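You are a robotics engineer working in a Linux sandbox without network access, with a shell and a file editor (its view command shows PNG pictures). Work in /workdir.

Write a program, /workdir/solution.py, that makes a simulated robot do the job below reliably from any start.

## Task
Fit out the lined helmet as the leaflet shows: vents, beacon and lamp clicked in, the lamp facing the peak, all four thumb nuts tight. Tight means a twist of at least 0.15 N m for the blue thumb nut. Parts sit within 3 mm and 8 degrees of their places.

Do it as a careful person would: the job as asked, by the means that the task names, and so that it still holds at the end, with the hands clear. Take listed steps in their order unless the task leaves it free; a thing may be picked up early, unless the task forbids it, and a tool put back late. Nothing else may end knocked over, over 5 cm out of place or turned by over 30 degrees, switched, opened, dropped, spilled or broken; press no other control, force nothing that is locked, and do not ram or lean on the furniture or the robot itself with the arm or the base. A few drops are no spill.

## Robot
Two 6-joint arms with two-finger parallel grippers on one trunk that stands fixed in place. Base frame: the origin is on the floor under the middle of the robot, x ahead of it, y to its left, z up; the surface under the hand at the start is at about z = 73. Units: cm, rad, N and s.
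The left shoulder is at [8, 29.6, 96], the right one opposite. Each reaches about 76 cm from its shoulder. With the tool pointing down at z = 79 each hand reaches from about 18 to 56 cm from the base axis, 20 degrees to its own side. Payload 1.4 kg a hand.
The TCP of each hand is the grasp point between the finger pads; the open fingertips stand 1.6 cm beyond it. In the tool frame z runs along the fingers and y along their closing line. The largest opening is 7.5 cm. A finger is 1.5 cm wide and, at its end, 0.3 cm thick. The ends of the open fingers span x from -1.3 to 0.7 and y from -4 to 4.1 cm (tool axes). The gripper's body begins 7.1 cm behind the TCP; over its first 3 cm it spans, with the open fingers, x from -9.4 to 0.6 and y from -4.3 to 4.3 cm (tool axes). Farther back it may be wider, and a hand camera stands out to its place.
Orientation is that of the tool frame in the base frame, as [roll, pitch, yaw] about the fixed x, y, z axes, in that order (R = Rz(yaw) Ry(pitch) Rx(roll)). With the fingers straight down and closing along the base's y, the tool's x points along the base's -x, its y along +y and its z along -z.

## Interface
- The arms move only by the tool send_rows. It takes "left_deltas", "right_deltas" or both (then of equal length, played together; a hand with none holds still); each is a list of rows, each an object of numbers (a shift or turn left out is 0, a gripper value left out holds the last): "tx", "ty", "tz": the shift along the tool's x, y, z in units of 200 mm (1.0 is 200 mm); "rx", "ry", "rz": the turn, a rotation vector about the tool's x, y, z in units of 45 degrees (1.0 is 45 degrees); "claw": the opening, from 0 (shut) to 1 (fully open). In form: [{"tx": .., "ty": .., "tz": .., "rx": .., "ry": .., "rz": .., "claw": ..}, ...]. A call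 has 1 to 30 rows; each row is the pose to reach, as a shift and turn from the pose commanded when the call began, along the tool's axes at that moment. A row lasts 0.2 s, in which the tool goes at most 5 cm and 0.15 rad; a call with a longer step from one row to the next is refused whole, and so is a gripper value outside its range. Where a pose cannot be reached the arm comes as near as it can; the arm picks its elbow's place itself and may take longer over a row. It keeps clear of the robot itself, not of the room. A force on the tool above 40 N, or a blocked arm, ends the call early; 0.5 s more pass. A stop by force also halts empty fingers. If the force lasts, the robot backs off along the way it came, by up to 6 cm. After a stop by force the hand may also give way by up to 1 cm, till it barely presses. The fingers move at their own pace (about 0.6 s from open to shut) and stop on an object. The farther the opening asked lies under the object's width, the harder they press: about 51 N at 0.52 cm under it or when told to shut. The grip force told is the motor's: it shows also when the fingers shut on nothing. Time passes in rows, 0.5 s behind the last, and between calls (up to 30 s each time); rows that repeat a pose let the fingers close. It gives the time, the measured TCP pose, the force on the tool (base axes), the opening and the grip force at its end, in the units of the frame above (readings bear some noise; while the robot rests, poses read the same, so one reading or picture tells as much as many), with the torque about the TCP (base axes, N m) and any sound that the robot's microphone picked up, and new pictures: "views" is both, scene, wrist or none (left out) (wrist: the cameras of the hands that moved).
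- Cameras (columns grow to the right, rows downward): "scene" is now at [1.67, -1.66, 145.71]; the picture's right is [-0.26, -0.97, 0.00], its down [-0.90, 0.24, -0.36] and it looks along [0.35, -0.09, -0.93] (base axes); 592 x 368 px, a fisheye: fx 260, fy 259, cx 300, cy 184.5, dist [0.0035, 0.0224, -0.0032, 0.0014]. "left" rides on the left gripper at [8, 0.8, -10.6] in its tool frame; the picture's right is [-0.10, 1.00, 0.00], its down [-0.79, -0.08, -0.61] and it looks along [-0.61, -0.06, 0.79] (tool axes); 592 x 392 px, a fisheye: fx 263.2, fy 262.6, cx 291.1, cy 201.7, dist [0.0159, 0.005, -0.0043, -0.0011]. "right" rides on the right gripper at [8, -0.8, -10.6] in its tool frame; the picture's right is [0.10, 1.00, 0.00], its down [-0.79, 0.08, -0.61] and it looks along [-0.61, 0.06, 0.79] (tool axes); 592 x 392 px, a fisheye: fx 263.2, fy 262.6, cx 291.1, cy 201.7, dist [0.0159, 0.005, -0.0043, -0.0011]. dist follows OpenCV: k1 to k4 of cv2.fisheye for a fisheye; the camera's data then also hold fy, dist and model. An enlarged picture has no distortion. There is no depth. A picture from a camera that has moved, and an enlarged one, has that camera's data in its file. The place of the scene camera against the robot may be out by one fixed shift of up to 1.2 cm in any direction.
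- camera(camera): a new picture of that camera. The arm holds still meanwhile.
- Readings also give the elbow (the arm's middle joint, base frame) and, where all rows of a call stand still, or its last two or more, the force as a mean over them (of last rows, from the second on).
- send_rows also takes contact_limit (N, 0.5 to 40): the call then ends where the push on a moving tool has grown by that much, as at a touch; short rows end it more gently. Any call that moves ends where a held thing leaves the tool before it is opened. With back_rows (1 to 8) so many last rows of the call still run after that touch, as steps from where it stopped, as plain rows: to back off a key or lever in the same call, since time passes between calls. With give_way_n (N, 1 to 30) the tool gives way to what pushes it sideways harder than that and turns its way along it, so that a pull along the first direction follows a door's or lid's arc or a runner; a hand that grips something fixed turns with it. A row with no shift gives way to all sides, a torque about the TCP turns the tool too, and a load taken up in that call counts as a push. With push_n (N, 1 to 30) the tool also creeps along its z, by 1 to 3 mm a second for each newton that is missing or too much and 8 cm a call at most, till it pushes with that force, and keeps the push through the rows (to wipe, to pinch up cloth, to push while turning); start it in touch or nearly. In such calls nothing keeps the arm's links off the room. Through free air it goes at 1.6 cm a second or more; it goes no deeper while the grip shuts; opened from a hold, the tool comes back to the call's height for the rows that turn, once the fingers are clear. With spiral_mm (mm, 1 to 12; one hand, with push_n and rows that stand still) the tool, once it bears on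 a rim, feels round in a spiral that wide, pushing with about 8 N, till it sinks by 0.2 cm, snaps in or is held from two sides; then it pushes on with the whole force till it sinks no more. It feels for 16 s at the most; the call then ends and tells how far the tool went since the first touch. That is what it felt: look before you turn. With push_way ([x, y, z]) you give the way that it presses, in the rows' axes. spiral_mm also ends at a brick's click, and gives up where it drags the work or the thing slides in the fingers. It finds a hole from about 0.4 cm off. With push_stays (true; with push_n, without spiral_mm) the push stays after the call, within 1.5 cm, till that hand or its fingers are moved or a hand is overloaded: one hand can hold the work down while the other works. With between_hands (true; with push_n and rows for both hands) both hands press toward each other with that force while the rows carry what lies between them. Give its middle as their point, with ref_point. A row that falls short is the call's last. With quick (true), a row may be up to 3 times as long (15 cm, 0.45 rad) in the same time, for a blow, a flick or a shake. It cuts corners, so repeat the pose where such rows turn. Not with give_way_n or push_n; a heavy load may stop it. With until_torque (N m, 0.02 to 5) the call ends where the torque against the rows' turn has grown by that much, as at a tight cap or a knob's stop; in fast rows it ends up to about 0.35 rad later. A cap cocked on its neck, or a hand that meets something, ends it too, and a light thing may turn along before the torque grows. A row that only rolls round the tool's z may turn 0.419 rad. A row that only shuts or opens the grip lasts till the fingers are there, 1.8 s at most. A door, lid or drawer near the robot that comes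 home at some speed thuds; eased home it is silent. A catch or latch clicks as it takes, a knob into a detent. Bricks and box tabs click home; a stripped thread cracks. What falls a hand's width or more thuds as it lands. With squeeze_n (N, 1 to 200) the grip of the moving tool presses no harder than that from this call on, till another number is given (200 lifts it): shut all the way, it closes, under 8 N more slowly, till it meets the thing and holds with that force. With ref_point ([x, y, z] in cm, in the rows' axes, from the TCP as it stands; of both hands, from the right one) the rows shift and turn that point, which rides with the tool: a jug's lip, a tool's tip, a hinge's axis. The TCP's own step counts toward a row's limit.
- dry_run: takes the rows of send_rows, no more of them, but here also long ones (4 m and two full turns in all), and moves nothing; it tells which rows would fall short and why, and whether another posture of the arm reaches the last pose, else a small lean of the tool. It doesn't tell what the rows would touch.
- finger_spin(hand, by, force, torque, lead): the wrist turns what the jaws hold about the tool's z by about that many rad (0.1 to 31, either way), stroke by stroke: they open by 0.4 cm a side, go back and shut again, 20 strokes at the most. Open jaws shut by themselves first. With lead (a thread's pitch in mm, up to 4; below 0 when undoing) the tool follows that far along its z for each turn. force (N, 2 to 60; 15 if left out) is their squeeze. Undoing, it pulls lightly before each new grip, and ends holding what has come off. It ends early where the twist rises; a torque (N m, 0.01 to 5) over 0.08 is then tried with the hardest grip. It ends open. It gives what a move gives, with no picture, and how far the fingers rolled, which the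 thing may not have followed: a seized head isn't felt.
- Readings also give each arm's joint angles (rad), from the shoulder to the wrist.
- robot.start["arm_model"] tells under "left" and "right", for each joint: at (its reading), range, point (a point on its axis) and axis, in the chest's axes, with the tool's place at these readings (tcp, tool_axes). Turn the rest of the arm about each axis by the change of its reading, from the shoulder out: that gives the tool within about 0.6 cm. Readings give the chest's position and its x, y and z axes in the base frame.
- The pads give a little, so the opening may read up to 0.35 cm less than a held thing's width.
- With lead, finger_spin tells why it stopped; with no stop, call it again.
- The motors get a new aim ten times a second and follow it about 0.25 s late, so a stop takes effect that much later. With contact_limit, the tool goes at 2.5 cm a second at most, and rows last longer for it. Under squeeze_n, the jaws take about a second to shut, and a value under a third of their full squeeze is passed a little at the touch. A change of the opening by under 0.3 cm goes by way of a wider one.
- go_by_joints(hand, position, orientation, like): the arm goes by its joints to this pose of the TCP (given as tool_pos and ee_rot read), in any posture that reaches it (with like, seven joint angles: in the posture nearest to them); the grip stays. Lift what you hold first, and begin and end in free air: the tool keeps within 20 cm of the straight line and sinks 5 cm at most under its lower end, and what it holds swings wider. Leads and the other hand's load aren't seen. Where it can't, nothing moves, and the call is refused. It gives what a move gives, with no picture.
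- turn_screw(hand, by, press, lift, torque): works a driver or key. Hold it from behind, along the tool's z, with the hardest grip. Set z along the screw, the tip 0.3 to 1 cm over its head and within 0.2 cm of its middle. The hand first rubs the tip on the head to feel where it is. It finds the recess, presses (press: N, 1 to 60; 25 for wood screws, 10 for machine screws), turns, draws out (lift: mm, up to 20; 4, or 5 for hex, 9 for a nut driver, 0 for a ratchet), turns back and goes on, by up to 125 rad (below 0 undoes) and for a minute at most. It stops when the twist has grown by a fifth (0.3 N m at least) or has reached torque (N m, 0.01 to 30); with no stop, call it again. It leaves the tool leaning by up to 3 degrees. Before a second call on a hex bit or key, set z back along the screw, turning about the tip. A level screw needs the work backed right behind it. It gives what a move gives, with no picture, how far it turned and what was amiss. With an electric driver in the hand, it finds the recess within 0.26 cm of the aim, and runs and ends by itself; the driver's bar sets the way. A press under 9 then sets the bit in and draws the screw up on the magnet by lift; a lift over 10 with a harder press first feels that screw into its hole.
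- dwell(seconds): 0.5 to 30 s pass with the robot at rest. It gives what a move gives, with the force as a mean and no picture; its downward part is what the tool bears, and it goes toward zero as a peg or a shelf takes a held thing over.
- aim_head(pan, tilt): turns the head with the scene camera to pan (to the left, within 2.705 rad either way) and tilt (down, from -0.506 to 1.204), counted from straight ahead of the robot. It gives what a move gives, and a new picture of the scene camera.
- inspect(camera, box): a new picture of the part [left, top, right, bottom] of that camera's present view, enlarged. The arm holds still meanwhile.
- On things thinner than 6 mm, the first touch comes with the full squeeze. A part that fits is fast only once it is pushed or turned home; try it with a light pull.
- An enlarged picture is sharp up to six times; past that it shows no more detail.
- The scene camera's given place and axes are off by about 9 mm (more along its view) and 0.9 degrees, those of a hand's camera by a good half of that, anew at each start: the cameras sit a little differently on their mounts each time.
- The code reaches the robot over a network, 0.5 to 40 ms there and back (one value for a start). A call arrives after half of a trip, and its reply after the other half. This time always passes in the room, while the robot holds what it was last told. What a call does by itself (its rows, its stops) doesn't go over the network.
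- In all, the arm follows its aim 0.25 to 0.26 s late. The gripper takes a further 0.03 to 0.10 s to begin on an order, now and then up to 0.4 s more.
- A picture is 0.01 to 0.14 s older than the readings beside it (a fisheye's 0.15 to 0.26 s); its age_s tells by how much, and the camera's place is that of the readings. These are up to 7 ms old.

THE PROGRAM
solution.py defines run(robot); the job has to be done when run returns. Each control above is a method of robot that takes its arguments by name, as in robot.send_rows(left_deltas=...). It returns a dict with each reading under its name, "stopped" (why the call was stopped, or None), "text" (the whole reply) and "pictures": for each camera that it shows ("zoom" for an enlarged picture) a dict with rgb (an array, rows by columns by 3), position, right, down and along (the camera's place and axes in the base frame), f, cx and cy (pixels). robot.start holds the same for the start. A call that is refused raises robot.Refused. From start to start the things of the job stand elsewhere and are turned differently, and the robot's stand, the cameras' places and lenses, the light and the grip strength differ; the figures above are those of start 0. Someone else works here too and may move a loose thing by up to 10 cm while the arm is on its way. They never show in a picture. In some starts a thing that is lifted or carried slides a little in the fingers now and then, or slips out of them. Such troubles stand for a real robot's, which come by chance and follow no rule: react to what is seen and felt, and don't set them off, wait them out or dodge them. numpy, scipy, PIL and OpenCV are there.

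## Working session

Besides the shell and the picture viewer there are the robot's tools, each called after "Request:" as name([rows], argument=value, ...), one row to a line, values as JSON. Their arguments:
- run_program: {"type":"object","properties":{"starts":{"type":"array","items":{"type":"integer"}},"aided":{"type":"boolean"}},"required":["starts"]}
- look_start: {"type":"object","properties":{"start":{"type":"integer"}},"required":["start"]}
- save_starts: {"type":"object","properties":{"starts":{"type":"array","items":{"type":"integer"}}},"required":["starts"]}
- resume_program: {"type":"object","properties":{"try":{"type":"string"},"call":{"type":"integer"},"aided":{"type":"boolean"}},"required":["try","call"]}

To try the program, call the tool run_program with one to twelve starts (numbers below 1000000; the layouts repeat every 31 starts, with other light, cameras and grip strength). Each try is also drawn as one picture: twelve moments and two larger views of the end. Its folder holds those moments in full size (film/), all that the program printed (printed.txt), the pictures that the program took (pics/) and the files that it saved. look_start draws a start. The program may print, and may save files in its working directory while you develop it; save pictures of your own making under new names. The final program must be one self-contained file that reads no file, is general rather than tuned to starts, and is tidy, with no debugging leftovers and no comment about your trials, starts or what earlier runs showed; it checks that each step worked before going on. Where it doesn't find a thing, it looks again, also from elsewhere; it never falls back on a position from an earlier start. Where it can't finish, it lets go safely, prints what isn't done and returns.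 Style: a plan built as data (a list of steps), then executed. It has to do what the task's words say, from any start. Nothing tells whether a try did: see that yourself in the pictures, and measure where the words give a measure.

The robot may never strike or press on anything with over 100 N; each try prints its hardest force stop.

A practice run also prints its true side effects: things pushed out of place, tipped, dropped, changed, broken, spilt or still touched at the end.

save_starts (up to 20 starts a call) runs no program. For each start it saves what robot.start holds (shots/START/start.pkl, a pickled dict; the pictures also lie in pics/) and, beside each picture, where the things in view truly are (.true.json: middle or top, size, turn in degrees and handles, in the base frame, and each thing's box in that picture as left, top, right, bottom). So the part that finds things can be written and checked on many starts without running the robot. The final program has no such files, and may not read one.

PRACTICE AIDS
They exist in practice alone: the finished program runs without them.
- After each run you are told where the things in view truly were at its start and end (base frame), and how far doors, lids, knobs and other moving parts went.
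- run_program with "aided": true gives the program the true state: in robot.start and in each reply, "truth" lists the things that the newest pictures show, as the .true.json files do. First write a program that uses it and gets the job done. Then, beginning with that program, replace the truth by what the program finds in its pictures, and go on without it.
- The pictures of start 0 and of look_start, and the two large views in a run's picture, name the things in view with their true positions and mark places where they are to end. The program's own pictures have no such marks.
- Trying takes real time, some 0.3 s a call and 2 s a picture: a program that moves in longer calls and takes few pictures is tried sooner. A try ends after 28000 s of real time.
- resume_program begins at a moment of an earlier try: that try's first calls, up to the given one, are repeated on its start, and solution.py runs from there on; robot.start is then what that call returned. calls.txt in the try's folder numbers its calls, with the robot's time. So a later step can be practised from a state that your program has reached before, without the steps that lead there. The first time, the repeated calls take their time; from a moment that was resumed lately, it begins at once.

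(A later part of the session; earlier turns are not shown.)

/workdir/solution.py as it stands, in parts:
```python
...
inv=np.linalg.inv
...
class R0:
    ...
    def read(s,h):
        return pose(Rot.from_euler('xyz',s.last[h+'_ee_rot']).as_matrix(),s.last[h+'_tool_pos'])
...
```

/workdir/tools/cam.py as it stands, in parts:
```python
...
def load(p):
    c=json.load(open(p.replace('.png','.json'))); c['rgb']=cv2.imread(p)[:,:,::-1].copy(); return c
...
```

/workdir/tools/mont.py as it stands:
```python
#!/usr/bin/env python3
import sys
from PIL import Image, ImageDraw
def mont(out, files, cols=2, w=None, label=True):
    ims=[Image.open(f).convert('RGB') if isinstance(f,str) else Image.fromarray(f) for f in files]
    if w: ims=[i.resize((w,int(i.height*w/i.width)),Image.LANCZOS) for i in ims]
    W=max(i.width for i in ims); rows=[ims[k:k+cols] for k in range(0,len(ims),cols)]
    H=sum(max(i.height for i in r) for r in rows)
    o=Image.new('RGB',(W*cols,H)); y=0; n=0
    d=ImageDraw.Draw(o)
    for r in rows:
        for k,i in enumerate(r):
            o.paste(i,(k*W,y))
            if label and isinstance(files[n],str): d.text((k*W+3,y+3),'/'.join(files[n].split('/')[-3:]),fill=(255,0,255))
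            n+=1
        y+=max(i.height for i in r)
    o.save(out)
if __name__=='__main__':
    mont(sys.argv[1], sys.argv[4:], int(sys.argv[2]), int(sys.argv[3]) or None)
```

View /workdir/tmp/a.png

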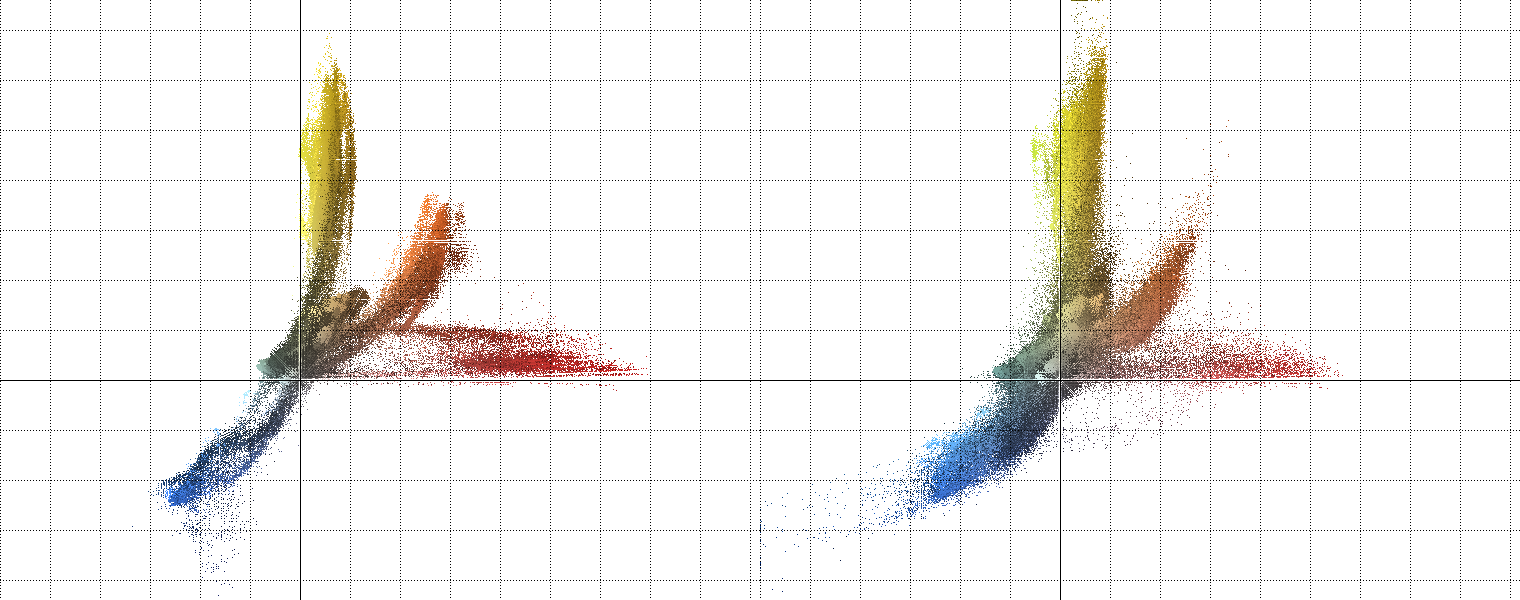

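```bash
cd /workdir && mkdir -p old && cp solution.py old/collect.py && cat > src/a_geometry.py <<'E'
"""Fits out the lined helmet: vents, beacon, rail, peak, four thumb nuts and lamp.

Lengths are in cm. Places are given in the bench frame: its origin is on the table under the
middle of the helmet, z is up and the peak points along -y. Poses are 4 x 4 matrices.
"""
import copy
from dataclasses import dataclass, field
from itertools import product

import cv2
import numpy as np
from numpy.linalg import inv, norm
from scipy.optimize import least_squares
from scipy.spatial import ConvexHull
from scipy.spatial.transform import Rotation

# ---------------------------------------------------------------------------- geometry

X, Y, Z = np.eye(3)
DEG = np.pi / 180


class Trouble(Exception):
    """A move or a look did not work out; the step may be tried anew."""


def rot(vector):
    """Rotation matrices of rotation vectors."""
    vector = np.asarray(vector, float)
    return Rotation.from_rotvec(vector.reshape(-1, 3)).as_matrix().reshape(vector.shape + (3,))


def about(axis, degrees):
    """Rotation matrices about one axis."""
    return rot(np.multiply.outer(np.radians(degrees), axis))


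def rotvec(matrix):
    return Rotation.from_matrix(matrix).as_rotvec()


def pose(place=(0, 0, 0), turn=np.eye(3)):
    place = np.asarray(place, float)
    result = np.zeros(np.broadcast_shapes(place.shape[:-1], turn.shape[:-2]) + (4, 4))
    result[..., :3, :3], result[..., :3, 3], result[..., 3, 3] = turn, place, 1
    return result


def carry(frame, points):
    """Points of a frame, as seen from outside it."""
    points = np.asarray(points, float)
    if points.ndim == 1:
        return frame[..., :3, :3] @ points + frame[..., :3, 3]
    return points @ np.swapaxes(frame[..., :3, :3], -1, -2) + frame[..., None, :3, 3]


def shifted(frame, shift):
    return pose(frame[..., :3, 3] + shift, frame[..., :3, :3])


def nudged(frame, step):
    """A pose shifted, and turned about its own origin, by six numbers."""
    return pose(frame[..., :3, 3] + step[..., :3], rot(step[..., 3:]) @ frame[..., :3, :3])


def step_between(start, end):
    """The six numbers that nudge one pose into another."""
    return np.r_[end[:3, 3] - start[:3, 3], rotvec(end[:3, :3] @ start[:3, :3].T)]


def unit(vector):
    return vector / (norm(vector, axis=-1, keepdims=True) + 1e-12)


def angle(a, b):
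    return np.arccos(np.clip((unit(a) * unit(b)).sum(-1), -1, 1))


def ramp(value, low, high):
    return np.clip((value - low) / (high - low), 0, 1)


def circle(count):
    return about(Z, np.arange(count) * 360 / count) @ X


E
cat > src/b_shapes.py <<'E'
# ---------------------------------------------------------------------------- shapes

class Solid:
    """A convex piece of a thing. One without a colour only hides what lies behind it."""

    def __init__(self, colour, points):
        hull = ConvexHull(points)
        self.colour, self.points = colour, hull.points[hull.vertices]
        self.faces = np.unique(hull.equations.round(5), axis=0)

    def moved(self, frame):
        other = copy.copy(self)
        other.points, other.faces = carry(frame, self.points), self.faces @ inv(frame)
        return other


def moved(shape, frame):
    return [solid.moved(frame) for solid in shape]


def lathe(colour, *profile, at=(0, 0, 0)):
    """A round solid through pairs of radius and height."""
    return Solid(colour, np.concatenate([circle(36) * r + Z * z + at for r, z in profile]))


def slab(colour, half_x, half_y, low, high, corner=0.05, at=(0, 0, 0)):
    """A box with rounded upright edges."""
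    rim = about(Z, np.arange(7.5, 360, 15)) @ X
    rim = rim * corner + np.sign(rim) * (half_x - corner, half_y - corner, 0) + at
    return Solid(colour, np.r_[rim + Z * low, rim + Z * high])


def cushion(colour, half, corner, at):
    """A box with all edges rounded."""
    ball = unit(np.array([way for way in product((-1, -1e-3, 1e-3, 1), repeat=3) if norm(way) > 0.5]))
    return Solid(colour, ball * corner + np.sign(ball) * (np.array(half) - corner) + at)


def discs(at, *rings, way=1):
    """Flat round marks on a face, as pairs of colour and radius from the outside in."""
    return [lathe(colour, (r, 0), (r, way * 0.003 * (k + 1)), at=at) for k, (colour, r) in enumerate(rings)]


def first_hits(shape, eye, rays):
    """For each unit ray the number of the first solid that it meets (-1 for none), and how far off."""
    first, depth = np.full(len(rays), -1), np.full(len(rays), np.inf)
    for number, solid in enumerate(shape):
        sights = unit(solid.points - eye)
        middle = sights.mean(0)
        near = np.flatnonzero(rays @ middle >= (sights @ middle).min())
        if not len(near):
            continue
        slope = rays[near] @ solid.faces[:, :3].T + 1e-12
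        reach = -(solid.faces[:, :3] @ eye + solid.faces[:, 3]) / slope
        enter, leave = np.where(slope < 0, reach, 0).max(1), np.where(slope > 0, reach, np.inf).min(1)
        hit = (enter < leave) & (enter < depth[near])
        first[near[hit]], depth[near[hit]] = number, enter[hit]
    return first, depth


E
cat > src/d_vision.py <<'E'
# ---------------------------------------------------------------------------- pictures

def tone(rgb, colour):
    """How much pixels are of a colour: 0 to 1 for the hues, an open scale for white and dark."""
    red, green, blue = np.moveaxis(np.log(rgb + np.float32(10)), -1, 0)
    a, b = red - green, green - blue
    return {
        "orange": lambda: ramp(a, 0.3, 0.45) * ramp(b - 0.3 * a, 0, 0.1),
        "red": lambda: ramp(a, 0.3, 0.6) * ramp(0.4 * a - b, 0, 0.1),
        "yellow": lambda: ramp(b - 0.7 * a, 0.35, 0.55) * ramp(a, 0.45, 0.35),
        "blue": lambda: ramp(-a - b, 0.2, 0.5),
        "green": lambda: ramp(-a, 0, 0.1) * ramp(b, -0.1, 0) * ramp(green, 3.9, 4.2),
        "white": lambda: np.minimum(red, blue) / 0.5,
        "dark": lambda: np.maximum(np.maximum(red, green), blue) / -0.6,
    }[colour]()


class Picture:
    """A camera's picture with its lens and its pose."""

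    def __init__(self, data, frame):
        self.rgb, self.frame = np.ascontiguousarray(data["rgb"], np.uint8), frame
        self.size = np.array(self.rgb.shape[1::-1])
        self.focal = np.array([data["f"], data.get("fy", data["f"])])
        self.centre = np.array([data["cx"], data["cy"]]) - 0.5
        self.fisheye = data.get("dist")

    @property
    def eye(self):
        return self.frame[:3, 3]

    def project(self, points):
        local = (points - self.eye) @ self.frame[:3, :3]
        if self.fisheye is None:
            return local[..., :2] / np.maximum(local[..., 2:], 0.1) * self.focal + self.centre
        off = np.arctan2(norm(local[..., :2], axis=-1, keepdims=True), local[..., 2:])
        return unit(local[..., :2]) * off * np.polyval([*self.fisheye[::-1], 1], off ** 2) * self.focal + self.centre

    def rays(self, pixels):
        """The ways in which pixels of an enlarged picture look."""
        flat = (pixels - self.centre) / self.focal
        return unit(flat @ self.frame[:3, :2].T + self.frame[:3, 2])

    def shows(self, pixels, border=0):
        return ((pixels >= border) & (pixels <= self.size - 1 - border)).all(-1)

    def scale(self, point):
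        """Pixels to a centimetre at a point."""
        return self.focal[0] / max((point - self.eye) @ self.frame[:3, 2], 1)

    def sample(self, pixels, blur=0.7):
        image = cv2.GaussianBlur(self.rgb.astype(np.float32), (0, 0), blur)
        return cv2.remap(image, pixels.astype(np.float32), None, cv2.INTER_LINEAR, borderMode=cv2.BORDER_REPLICATE)


def outline(shape, picture, blockers):
    """Points on the edges between colours that a picture should show of a shape.

    Gives the points, their outward normals in the picture and the colours within and without.
    """
    points, normals, owners = [np.zeros((0, 3))], [np.zeros((0, 2))], []
    for number, solid in enumerate(shape):
        pixels = picture.project(solid.points)
        if solid.colour is None or not picture.shows(pixels).any():
            continue
        ring = cv2.convexHull(pixels.astype(np.float32), returnPoints=False)[:, 0]
        ring = np.r_[ring, ring[0]]
        sides = np.diff(pixels[ring], axis=0)
        walked = np.r_[0, np.cumsum(norm(sides, axis=1))]
        count = int(np.clip(2.5 * np.sqrt(walked[-1]), 8, 80))
        side, share = np.divmod(np.interp((np.arange(count) + 0.5) / count * walked[-1], walked, range(len(ring))), 1)
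        side, share = side.astype(int), share[:, None]
        points.append(solid.points[ring[side]] * (1 - share) + solid.points[ring[side + 1]] * share)
        normals.append(unit(sides[side, ::-1] * (1, -1)))
        owners += [number] * count
    points, normals, solids = np.concatenate(points), np.concatenate(normals), [*shape, *blockers]
    pixels = picture.project(points)
    first, depth = first_hits(solids, picture.eye, picture.rays(np.r_[pixels - 0.3 * normals, pixels + normals]))
    (inner, outer), beside = first.reshape(2, -1), depth[len(points):]
    colours = np.array([solid.colour or "" for solid in solids] + [""])
    keep = (inner == owners) & (colours[inner] != colours[outer]) & picture.shows(pixels, 3)
    keep &= beside > norm(points - picture.eye, axis=1) - 0.5
    return points[keep], normals[keep], colours[inner[keep]], colours[outer[keep]]


def find_edges(picture, pixels, normals, inner, outer, reach):
    """How far along each normal the picture changes from the inner colour to the outer, and how clearly."""
    steps = np.arange(-np.ceil(reach) - 2, np.ceil(reach) + 2.1, 0.5)
    strips = picture.sample(pixels[:, None] + normals[:, None] * steps[:, None])
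    fall = np.zeros((len(pixels), len(steps) - 8))
    for colours, sign in ((inner, 1), (outer, -1)):
        for colour in set(colours) - {""}:
            rows = colours == colour
            shade = tone(strips[rows], colour)
            fall[rows] = np.maximum(fall[rows], sign * (shade[:, :-8] - shade[:, 8:]))
    steps = steps[4:-4]
    contrast = norm(strips[:, 6:-2] - strips[:, 2:-6], axis=2)
    clarity = np.sqrt(contrast) * np.minimum(fall, 0.5)
    best = (clarity * np.exp(-0.7 * (steps / reach) ** 2))[:, 1:-1].argmax(1) + 1
    rows = np.arange(len(best))
    before, top, after = (contrast[rows, best + k] for k in (-1, 0, 1))
    fraction = np.clip((after - before) / np.maximum(2 * top - before - after, 1e-3) / 4, -0.5, 0.5)
    return steps[best] + fraction, ramp(clarity[rows, best], 0.3, 1.6)


@dataclass
class Fit:
    """A pose found in pictures, the share of its edges that they bear out, and how many were looked for."""
    frame: np.ndarray
    support: float
    edges: int


def fit_edges(shape, guess, pictures, spread, axes=np.eye(3), blockers=(), reaches=(0.3, 0.2, 0.1, 0.05), start=None):
    """Pulls a shape onto its edges in pictures.

    The spread tells how far the pose may be from the guess, along and about the given axes.
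    """
    prior = np.kron(np.eye(2), axes.T) / np.array(spread)[:, None]
    frame, borne = guess if start is None else start, np.zeros(0)
    for reach in reaches:
        slopes, gaps, weights, noises = [], [], [], []
        for picture in pictures:
            points, normals, inner, outer = outline(moved(shape, frame), picture, blockers)
            if len(points) < 8:
                continue
            pixels, scale = picture.project(points), picture.scale(points.mean(0))
            gap, weight = find_edges(picture, pixels, normals, inner, outer, max(2.5, reach * scale))
            trials = picture.project(carry(nudged(frame, 1e-4 * np.eye(6)) @ inv(frame), points))
            slopes.append(((trials - pixels) * normals).sum(2).T / 1e-4 / scale)
            gaps.append(gap / scale)
            weights.append(weight)
            noises.append(np.full(len(gap), np.hypot(0.012, 0.45 / scale)))
        if not gaps:
            return Fit(frame, 0, 0)
        slope, gap, weight, noise = map(np.concatenate, (slopes, gaps, weights, noises))
        step, pull = np.zeros(6), prior @ step_between(frame, guess)
        for width in (1, 0.5, 0.25, 0.25, 0.25):
            trust = weight / (1 + ((gap - slope @ step) / np.maximum(width * reach, 1.5 * noise)) ** 2) ** 2
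            trust = slope.T * trust * min(1, 40 / len(gap)) / noise ** 2
            step = np.linalg.solve(trust @ slope + prior.T @ prior, trust @ gap + prior.T @ pull)
        frame, borne = nudged(frame, step), weight * np.exp(-((gap - slope @ step) / (3 * noise)) ** 2)
    return Fit(frame, borne.mean(), len(borne))


class Patch:
    """The colours round a point of a picture, seen square on, for matching drawings of a part."""

    def __init__(self, picture, kind, point, search):
        self.kind, self.eye, self.point = kind, picture.eye, point
        along = unit(point - self.eye)
        right = unit(np.cross(picture.frame[:3, 1], along))
        self.axes, self.range = np.c_[right, np.cross(along, right), along], norm(point - self.eye)
        self.scale = 22 / kind.radius
        self.margin = int(search * self.scale) + 1
        grid = np.moveaxis(np.indices([57 + 2 * self.margin] * 2)[::-1], 0, -1) - 28 - self.margin
        rgb = picture.sample(picture.project(point + grid / self.scale @ self.axes[:, :2].T),
                             blur=max(0.5, 0.4 * picture.scale(point) / self.scale))
        main, dark = tone(rgb, kind.colour), tone(rgb, "dark")
        if kind.colour == "white":
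            main = ramp(main, np.median(main), np.percentile(main, 98) + 0.01)
        dark = ramp(dark - np.percentile(dark, 30), 0.4, 1.4) * (1 - main)
        self.image = np.dstack([main, 0.5 * dark]).astype(np.float32)

    def draw(self, turn):
        """The part in its main colour and dark. Solids on the far side of the first go under it."""
        shape, image = self.kind.shape, np.zeros((171, 171, 2), np.uint8)
        eye = np.r_[(self.eye - self.point) @ turn + self.kind.middle, 1]
        for number in np.argsort(np.arange(len(shape)) * np.sign(self.kind.partings @ eye)):
            local = (shape[number].points - self.kind.middle) @ (turn.T @ self.axes)
            pixels = local[:, :2] * (3 * self.scale * self.range / (self.range + local[:, 2:])) + 85.5
            ink = {self.kind.colour: (200, 0), "dark": (0, 100)}.get(shape[number].colour, (0, 0))
            cv2.fillConvexPoly(image, cv2.convexHull(pixels.astype(np.int32)), ink)
        return cv2.resize(image, (57, 57), interpolation=cv2.INTER_AREA).astype(np.float32) / 200

    def match(self, turn):
        """How well the part, turned so, matches at best, and the ray on which its middle then lies."""
        drawing = self.draw(turn)
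        scores = cv2.matchTemplate(self.image, drawing, cv2.TM_CCORR)
        halo = cv2.dilate(drawing.max(2), np.ones((9, 9), np.uint8)) > 0.2
        energy = cv2.matchTemplate((self.image ** 2).sum(2), halo.astype(np.float32), cv2.TM_CCORR)
        _, score, _, where = cv2.minMaxLoc(2 * scores / (energy + (drawing ** 2).sum()))
        return score, unit(self.point + self.axes[:, :2] @ (np.array(where) - self.margin) / self.scale - self.eye)


E
cat > tools/dims.py <<'E'
import sys,pickle,time; sys.path.insert(0,'/workdir/tools')
from mont import mont
for f in ('a_geometry','b_shapes','d_vision'): exec(open(f'/workdir/src/{f}.py').read())
np.set_printoptions(suppress=True,precision=3,linewidth=170)
A=pickle.load(open('tmp/parts.pkl','rb'))
def pic(i):
    c=dict(A[i]); c['rgb']=cv2.imread(c['file'])[:,:,::-1]; c['cx']+=.5; c['cy']+=.5
    u,_,v=np.linalg.svd(np.array([c['right'],c['down'],c['along']],float).T); return Picture(c,pose(c['position'],u@v)),c['kw']['thing']
def vent(p): return [lathe('orange',(1.3,0),(1.3,p[0]),(p[1],p[2])),lathe('orange',(p[3],0),(p[3],p[4]),(p[5],p[6]))]+discs((0,0,p[11]),('dark',p[7]),('orange',p[8]),('dark',p[9]),('orange',p[10]))
def beacon(p): return [lathe('dark',(1.4,0),(1.4,p[0])),lathe('dark',(p[1],0),(p[1],p[2]),(p[3],p[4])),lathe('red',(p[5],p[0]),(p[6],p[7]),(p[8],p[9]),(p[10],p[11]),(0,p[12]))]
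def nut(p): return [lathe('blue',(1.1,p[0]),(1.1,p[1])),lathe('blue',(p[2],0),(p[2],p[0]))]+discs((0,0,p[1]),('dark',p[3]))
def lamp(p):
    F=pose((0,0,p[6]),about(Y,90))
    return [cushion('yellow',(p[0],1.7,p[1]),p[2],(0,0,p[1])),slab('dark',p[3],p[4],p[5],0,at=(p[10],0,0))]+moved([lathe('dark',(p[7],p[0]),(p[7],p[8]))]+discs((0,0,p[8]),('white',p[9])),F)
def rail(p): return [slab('white',p[0],p[1],0,p[2],p[3]),slab('dark',p[4],p[5],p[2],p[2]+.003)]+discs((4.2,0,p[2]),('dark',p[6]))+discs((-4.2,0,p[2]),('dark',p[6]))
class K:
    def __init__(s,shape,colour):
        s.shape=shape; s.colour=colour; P=np.concatenate([x.points for x in shape]); s.middle=(P.min(0)+P.max(0))/2; s.radius=norm(P-s.middle,axis=1).max()
        F=shape[0].faces; s.partings=np.array([F[(x.points@F[:,:3].T+F[:,3]).min(0).argmax()] for x in shape])
def overlay(p,shape,T,size=320,blockers=()):
    P,n,a,b=outline(moved(shape,T),p,blockers); u=p.project(P); c=(u.min(0)+u.max(0))/2; k=size/(np.ptp(u,axis=0).max()*1.15)
    im=cv2.warpAffine(p.rgb,np.c_[np.eye(2)*k,size/2-k*c],(size,size),flags=cv2.INTER_CUBIC)
    for x in (u-c)*k+size/2: cv2.circle(im,tuple((x*8).round().astype(int)),8,(0,255,0),-1,cv2.LINE_AA,3)
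    return im
def refine(make,p,PT,its=3,prior=.3):
    p0=np.array(p,float); p=p0.copy()
    for it in range(its):
        shape=make(p); O=[]
        for x in PT:
            pc,T=x; x[1]=T=fit_edges(shape,T,[pc],[3]*3+[.3]*3,reaches=(.15,.1)).frame; sh=moved(shape,T)
            P,n,a,b=outline(sh,pc,()); u=pc.project(P); s=pc.scale(P.mean(0)); g,w=find_edges(pc,u,n,a,b,max(3,s*(.2,.12,.07)[min(it,2)]))
            own=first_hits(sh,pc.eye,pc.rays(u-.3*n))[0]; O.append((n,(u*n).sum(1)+g,w/s,own))
        cache={}
        def res(x):
            key=x[:len(p)].tobytes()
            if key not in cache: cache[key]=make(x[:len(p)])
            sh=cache[key]; o=[(x[:len(p)]-p0)*.01/prior]
            for k,((pc,T),(n,m,w,own)) in enumerate(zip(PT,O)):
                T=nudged(T,x[len(p)+6*k:len(p)+6*k+6]); r=np.zeros(len(m))
                for j in set(own): r[own==j]=(n[own==j]@pc.project(carry(T,sh[j].points)).T).max(1)
                o+=[(r-m)*w,x[len(p)+6*k:len(p)+6*k+6]*.01]
            return np.concatenate(o)
        r=least_squares(res,np.r_[p,np.zeros(6*len(PT))],loss='cauchy',f_scale=(.05,.03,.015)[min(it,2)],max_nfev=12,diff_step=None); p=r.x[:len(p)]
        for k,x in enumerate(PT): x[1]=nudged(x[1],r.x[len(p)+6*k:len(p)+6*k+6])
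    print(make.__name__,p.round(2).tolist(),'res',np.median(np.abs(r.fun)).round(4)); return p
if __name__=='__main__':
  ims=[]; yaws=about(Z,np.arange(0,360,15))
  for make,col,p,idx in ((vent,'orange',[.8,1.13,1.05,.78,-.65,.65,-.8,.95,.75,.52,.32,1.07],[21,22,25,26,27,28,29,30]),(beacon,'red',[1,.6,-.65,.48,-.8,1.3,1.3,1.7,1.1,2.2,.6,2.55,2.65],[32,33,48,49,50,51,52,53]),
    (nut,'blue',[.4,1.5,.75,.28],[37,38,39,40]),(lamp,'yellow',[1.55,1.5,.35,.95,.6,-.8,1.5,1.25,2.3,1.05,0],[14,15,16,17,18,65,66,67,69,75,77,79]),(rail,'white',[5.6,1.6,.9,.55,1.05,.7,.33],[0,1,2,3,4,5,6,10])):
    if len(sys.argv)>1 and make.__name__ not in sys.argv: continue
    k=K(make(p),col); PT=[]; t0=time.time()
    for i in idx:
        pc,t=pic(i); pa=Patch(pc,k,np.array(t['centre']),3)
        R=[y@about(Y,t['tilt'])@about(Z,s) for y in yaws for s in ((0,90,180,270) if make is lamp and t['tilt'] else (0,))]
        M=[pa.match(r) for r in R]; F=[]
        for j in np.argsort([-m[0] for m in M])[:4]:
            T=pose(pc.eye+M[j][1]*pa.range-R[j]@k.middle,R[j]); F.append(fit_edges(k.shape,T,[pc],[2]*3+[.2]*3,reaches=(.5,.3,.2,.1,.07)))
        PT.append([pc,max(F,key=lambda f:f.support).frame])
    print('t',(time.time()-t0)/len(idx)); p=refine(make,p,PT)
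    print([round(fit_edges(make(p),T,[pc],[2]*3+[.2]*3,reaches=(.05,)).support,2) for pc,T in PT],[round(angle(T[:3,2],Z)/DEG) for _,T in PT])
    ims+=[overlay(pc,make(p),T,240) for pc,T in PT]
  mont('tmp/a.png',ims,8)
E
time python3 tools/dims.py 2>&1 | sed 's/np.float64//g' | tail -30
```

```text
t 0.2700255811214447
vent [0.92, 1.06, 1.12, 0.81, -0.69, 0.71, -0.8, 0.98, 0.75, 0.53, 0.3, 1.07] res 0.003
[(0.98), (0.98), (0.98), (0.98), (0.82), (0.94), (0.9), (0.98)] [176, 177, 179, 52, 48, 53, 54, 53]
t 0.16065767407417297
beacon [1.11, 0.6, -0.68, 0.48, -0.81, 1.29, 1.18, 1.87, 0.99, 2.25, 0.67, 2.49, 2.52] res 0.0043
[(0.77), (0.86), (0.76), (0.79), (0.81), (0.85), (0.83), (0.89)] [3, 2, 90, 90, 89, 90, 90, 91]
t 0.1860584020614624
nut [0.38, 1.47, 0.73, 0.2] res 0.006
[(0.87), (0.6), (0.72), (0.68)] [86, 84, 95, 89]
t 0.24374826749165854
lamp [1.58, 1.49, 0.37, 0.98, 0.57, -0.78, 1.56, 1.29, 2.27, 1.09, 0.16] res 0.0054
[(0.9), (0.9), (0.91), (0.88), (0.93), (0.8), (0.78), (0.72), (0.68), (0.79), (0.71), (0.89)] [92, 89, 89, 90, 89, 1, 3, 1, 1, 3, 2, 4]
t 0.11932137608528137
rail [5.6, 1.58, 0.9, 0.55, 1.06, 0.7, 0.31] res 0.003
[(0.84), (0.37), (0.82), (0.24), (0.12), (0.63), (0.49), 0] [13, 8, 12, 12, 6, 22, 13, 0]
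real	0m22.595s
user	0m29.269s
sys	0m1.502s
```

View /workdir/tmp/a.png

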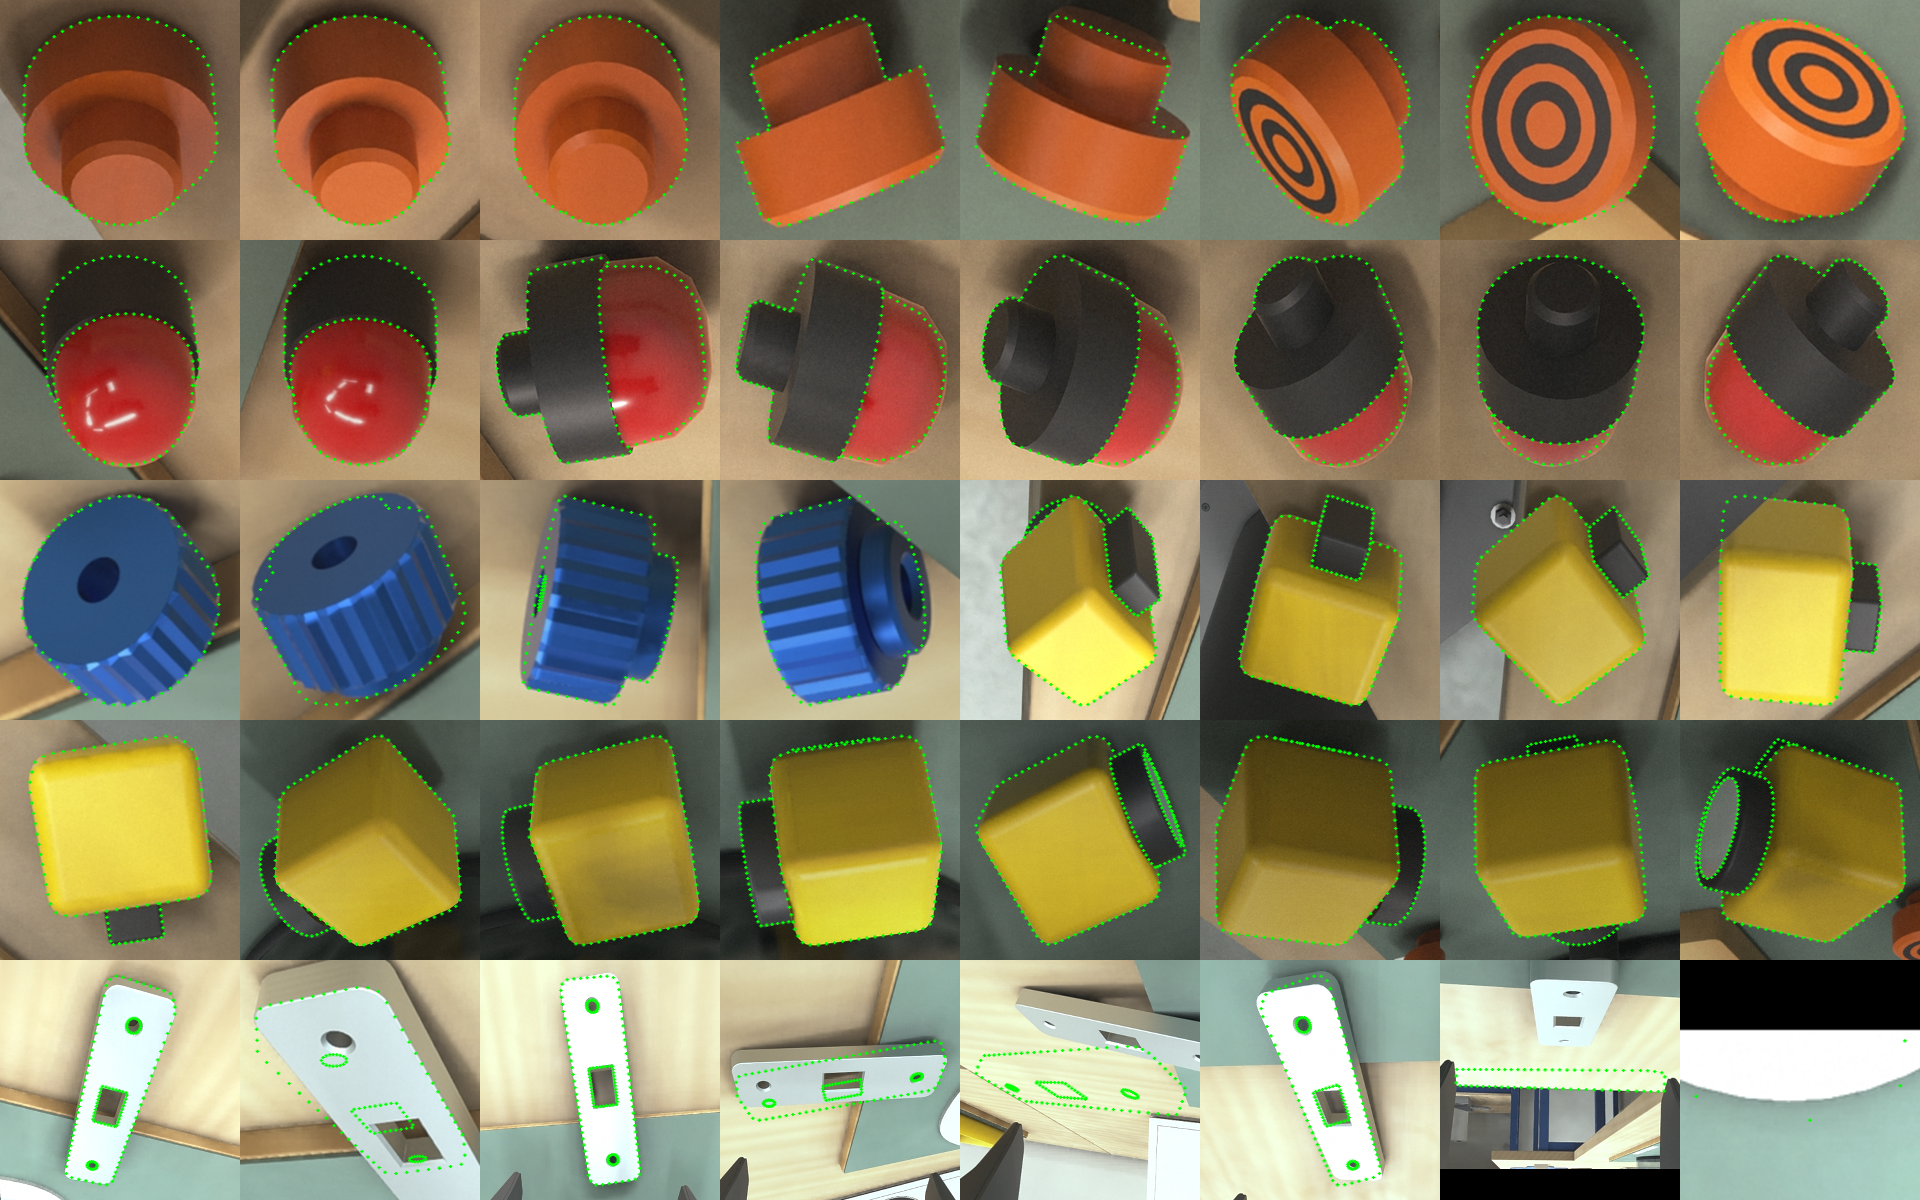

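```bash
cd /workdir && python3 - <<'E'
import re
s=open('src/d_vision.py').read()
s=s.replace('''"red": lambda: ramp(a, 0.3, 0.6) * ramp(0.4 * a - b, 0, 0.1),''','''"red": lambda: ramp(a, 0.2, 0.5) * ramp(0.4 * a - b, -0.1, 0.1),''')
s=s.replace('''np.minimum(red, blue) / 0.5,''','''(np.minimum(red, blue) - 2 * np.abs(b)) / 0.5,''')
s=s.replace('''def find_edges(picture, pixels, normals, inner, outer, reach):''','''def find_edges(picture, pixels, normals, inner, outer, reach, stride):''')
s=s.replace('''    steps = np.arange(-np.ceil(reach) - 2, np.ceil(reach) + 2.1, 0.5)
    strips = picture.sample(pixels[:, None] + normals[:, None] * steps[:, None])
''','''    count = int(reach / stride) + 5
    steps = np.arange(-count, count + 1) * stride
    strips = picture.sample(pixels[:, None] + normals[:, None] * steps[:, None], blur=0.3 + 0.8 * stride)
''')
s=s.replace('''1e-3) / 4, -0.5, 0.5)
    return steps[best] + fraction,''','''1e-3) / 2, -1, 1)
    return steps[best] + fraction * stride,''')
s=s.replace('''            gap, weight = find_edges(picture, pixels, normals, inner, outer, max(2.5, reach * scale))''','''            gap, weight = find_edges(picture, pixels, normals, inner, outer, max(2.5, reach * scale),
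                                     max(0.5, 0.012 * scale))''')
s=s.replace("def sample(self, pixels, blur=0.7)","def sample(self, pixels, blur)")
s=s.rstrip('\n')+'''

    def climb(self, turn, axes):
        """Turns the part about some axes while that makes the match better."""
        best = self.match(turn)
        for degrees, axis in product((6, 3), axes):
            for sign in (1, -1):
                trial = about(axis, sign * degrees) @ turn
                result = self.match(trial)
                if result[0] > best[0]:
                    turn, best = trial, result
                    break
        return turn, *best


'''
open('src/d_vision.py','w').write(s)
s=open('tools/dims.py').read()
s=s.replace("max(3,s*(.2,.12,.07)[min(it,2)]))","max(3,s*(.2,.12,.07)[min(it,2)]*(3 if make is peak else 1)),max(.5,.012*s))")
s=s.replace("discs((0,0,p[11]),","discs((0,0,p[2]),").replace("[.8,1.13,1.05,.78,-.65,.65,-.8,.95,.75,.52,.32,1.07]","[.92,1.13,1.1,.8,-.68,.68,-.8,.98,.75,.53,.3]")
s=s.replace("slab('white',p[0],p[1],0,p[2],p[3]),slab('dark',p[4],p[5],p[2],p[2]+.003)]","slab(None,p[0],p[1],0,p[2]-.01,p[3]),slab('white',p[0],p[1],p[2]-.01,p[2],p[3]),slab('dark',p[4],p[5],p[2],p[2]+.003)]")
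s=s.replace("T=pose(pc.eye+M[j][1]*pa.range-R[j]@k.middle,R[j]);","r,_,ray=pa.climb(R[j],(Z,X,Y)); T=pose(pc.eye+ray*pa.range-r@k.middle,r);").replace("[:4]:","[:8]:")
s=s.replace("[1,.6,-.65,.48,-.8,1.3,1.3,1.7,1.1,2.2,.6,2.55,2.65]","[1.1,.6,-.68,.48,-.8,1.3,1.25,1.9,1,2.3,.55,2.55,2.6]")
s=s.replace("class K:","""def peak(p):
    def top(x,y): return [x,y,p[0]-p[1]*x-p[2]*x*x-p[3]*y*y]
    sh=[]
    for y in (3.8,-3.8): sh+=[lathe(None,(p[4],0),(p[4],1.2),at=(0,y,0))]+discs((0,y,1.2),('white',p[4]),('dark',p[5]))
    a=np.linspace(-1,1,13); y=p[9]*np.sin(a*p[10])/np.sin(p[10]); x=p[8]+(p[11]-p[8])*(np.cos(a*p[10])-np.cos(p[10]))/(1-np.cos(p[10]))
    def plate(Q): Q=np.array([top(*q) for q in Q]); return Solid('white',np.r_[Q,Q-.01*Z])
    sh+=[plate([*zip(x,y),(p[12],p[13]),(p[12],0),(p[12],-p[13])])]+[plate([(p[6],s*p[7]),(p[8],s*p[9]),(p[12],s*p[13]),(3,s*3)]) for s in (1,-1)]
    return sh+[slab(None,p[14],p[15],.5,p[16]-.01,at=(p[17],0,0)),slab('white',p[14],p[15],p[16]-.01,p[16],at=(p[17],0,0))]
class K:""")
s=s.replace("[0,1,2,3,4,5,6,10])):","[0,1,2,3,4,5]),(peak,'white',[1.2,.05,.005,.005,1.2,.3,-.4,7.2,5.2,5.5,1.1,8.4,1.1,4.8,2.15,.6,3,3.25],[60,61,62,63,64,70,71,72,73,74])):")
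s=s.replace("reaches=(.5,.3,.2,.1,.07)","reaches=np.array((.5,.3,.2,.1,.07))*(2 if make is peak else 1)")
s=s.replace("[21,22,25,26,27,28,29,30]","[21,26,27,28,29,30]").replace("[32,33,48,49,50,51,52,53]","[32,33,48,49,50,53]").replace("for pc,T in PT]\n  mont('tmp/a.png',ims,8)","for pc,T in PT[-(10 if make is peak else 6 if make is rail else 2):]]\n  mont('tmp/a.png',ims,6)").replace("T,240)","T,320)")
open('tools/dims.py','w').write(s)
E
time python3 tools/dims.py 2>&1 | sed 's/np.float64//g' | tail -30
```

```text
t 0.6864715019861857
vent [0.95, 1.14, 1.11, 0.81, -0.69, 0.63, -0.8, 0.98, 0.75, 0.53, 0.3] res 0.002
[(0.96), (0.96), (0.78), (0.99), (0.98), (0.99)] [177, 52, 47, 54, 54, 55]
t 0.49724507331848145
beacon [1.12, 0.6, -0.69, 0.49, -0.81, 1.3, 1.23, 1.9, 0.94, 2.35, 0.74, 2.51, 2.62] res 0.0041
[(0.81), (0.9), (0.91), (0.88), (0.87), (0.95)] [2, 2, 90, 91, 89, 91]
t 0.5302554965019226
nut [0.4, 1.46, 0.74, 0.29] res 0.0045
[(0.87), (0.94), (0.68), (0.76)] [89, 92, 94, 93]
t 0.5292762517929077
lamp [1.57, 1.49, 0.38, 0.98, 0.57, -0.78, 1.56, 1.29, 2.27, 1.08, 0.15] res 0.005
[(0.89), (0.9), (0.91), (0.87), (0.92), (0.78), (0.77), (0.72), (0.69), (0.77), (0.8), (0.88)] [92, 89, 89, 89, 89, 1, 2, 1, 1, 3, 2, 4]
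t 0.3678571383158366
rail [5.56, 1.59, 0.88, 0.6, 1.02, 0.71, 0.29] res 0.0072
[(0.9), (0.85), (0.91), (0.76), (0.73), (0.88)] [9, 9, 7, 9, 6, 9]
t 0.5121385812759399
peak [1.59, 0.06, 0.01, 0.02, 1.1, 0.27, -0.01, 7.4, 6.14, 4.89, 0.93, 8.53, 1.1, 5.3, 2.17, 0.63, 2.83, 3.53] res 0.0129
[(0.57), (0.61), (0.68), (0.75), (0.67), (0.59), (0.68), (0.76), (0.69), (0.66)] [7, 7, 4, 3, 6, 4, 5, 1, 2, 3]
real	0m42.914s
user	0m50.878s
sys	0m2.690s
```

View /workdir/tmp/a.png

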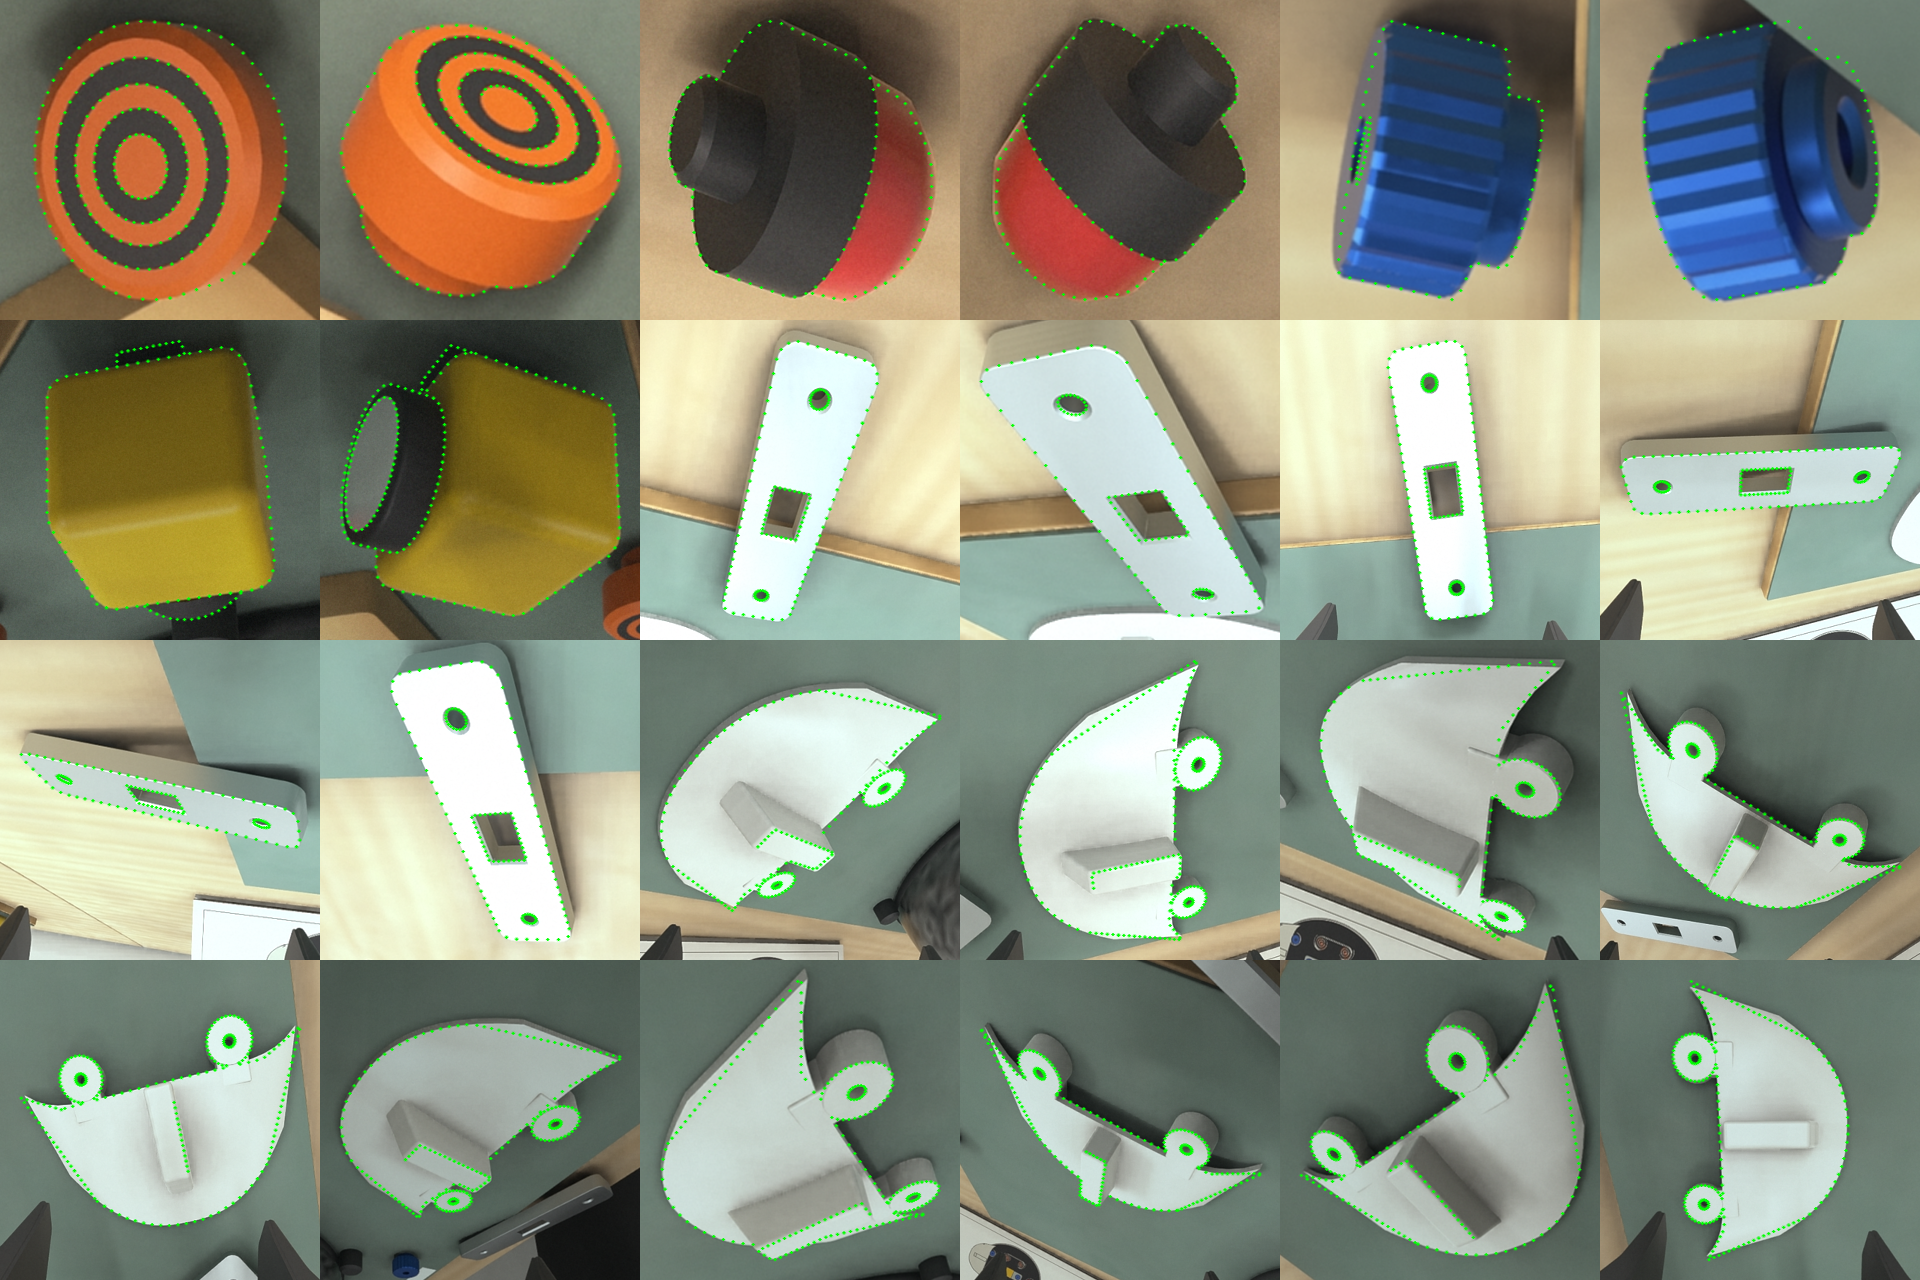

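```bash
cd /workdir && python3 - <<'E'
s=open('tools/dims.py').read()
a=s.index('def peak(p):'); b=s.index('class K:')
s=s[:a]+'''def peak(p):
    sh=[]
    for y in (3.8,-3.8): sh+=[lathe(None,(p[0],0),(p[0],1.2),at=(0,y,0))]+discs((0,y,1.2),('white',p[0]),('dark',p[1]))
    def plate(*Q): Q=np.array(Q); return Solid('white',np.r_[Q,Q-.01*Z])
    tip,corner,knee,bend=np.array(p[2:5]),np.array(p[5:8]),np.array([p[8],4.8,p[9]]),np.array([p[10],6,p[11]])
    y=np.linspace(-1,1,11); e=np.sqrt(1-(p[12]*y)**2); x=corner[0]+(p[13]-corner[0])*(e-e[0])/(1-e[0]); arc=np.c_[x,y*corner[1],p[14]+(corner[2]-p[14])*y*y]
    back=np.c_[y*0+p[8],y*4.8,p[15]+(p[9]-p[15])*y*y]
    sh+=[plate(*arc,*back)]
    for s in ((1,1,1),(1,-1,1)): sh+=[plate(tip*s,corner*s,bend*s,(corner+knee)/2*s*[1,1,1]+[.5,0,0]),plate(bend*s,corner*s,knee*s,np.array([3,4,.9])*s)]
    return sh+moved([cushion('white',(p[16],p[17],1),.15,(0,0,-1))],pose((p[18],0,p[19]),about(Y,p[20]*20)))
'''+s[b:]
s=s.replace("[1.2,.05,.005,.005,1.2,.3,-.4,7.2,5.2,5.5,1.1,8.4,1.1,4.8,2.15,.6,3,3.25]","[1.1,.28,-.2,7.2,.6,4.6,6,.4,1.1,1,.7,.8,.83,8.5,.6,1.3,2.3,.6,3.6,2.8,.2]").replace("p=refine(make,p,PT)","p=refine(make,p,PT,4)").replace("(3 if make is peak else 1)","(3 if make is peak and it<3 else 1)")
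open('tools/dims.py','w').write(s)
E
time python3 tools/dims.py peak 2>&1 | sed 's/np.float64//g' | tail -30
```

```text
    return trf_no_bounds(
        fun, jac, x0, f0, J0, ftol, xtol, gtol, max_nfev, x_scale,
        loss_function, tr_solver, tr_options, verbose, callback=callback)
    f_new = fun(x_new)
    self._update_fun()
    ~~~~~~~~~~~~~~~~^^
    self.f = self.fun_wrapped(xp_copy(self.x))
             ~~~~~~~~~~~~~~~~^^^^^^^^^^^^^^^^^
    return np.atleast_1d(self.fun(x))
                         ~~~~~~~~^^^
    return self.f(x, *self.args, **self.kwargs)
           ~~~~~~^^^^^^^^^^^^^^^^^^^^^^^^^^^^^^
  File "/workdir/tools/dims.py", line 46, in res
    if key not in cache: cache[key]=make(x[:len(p)])
                                    ~~~~^^^^^^^^^^^^
  File "/workdir/tools/dims.py", line 23, in peak
    sh+=[plate(*arc,*back)]
         ~~~~~^^^^^^^^^^^^
  File "/workdir/tools/dims.py", line 19, in plate
    def plate(*Q): Q=np.array(Q); return Solid('white',np.r_[Q,Q-.01*Z])
                                         ~~~~~^^^^^^^^^^^^^^^^^^^^^^^^^^
  File "<string>", line 7, in __init__
  File "scipy/spatial/_qhull.pyx", line 2492, in scipy.spatial._qhull.ConvexHull.__init__
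  File "scipy/spatial/_qhull.pyx", line 284, in scipy.spatial._qhull._Qhull.__init__
ValueError: Points cannot contain NaN
real	0m6.511s
user	0m5.957s
sys	0m0.791s
```

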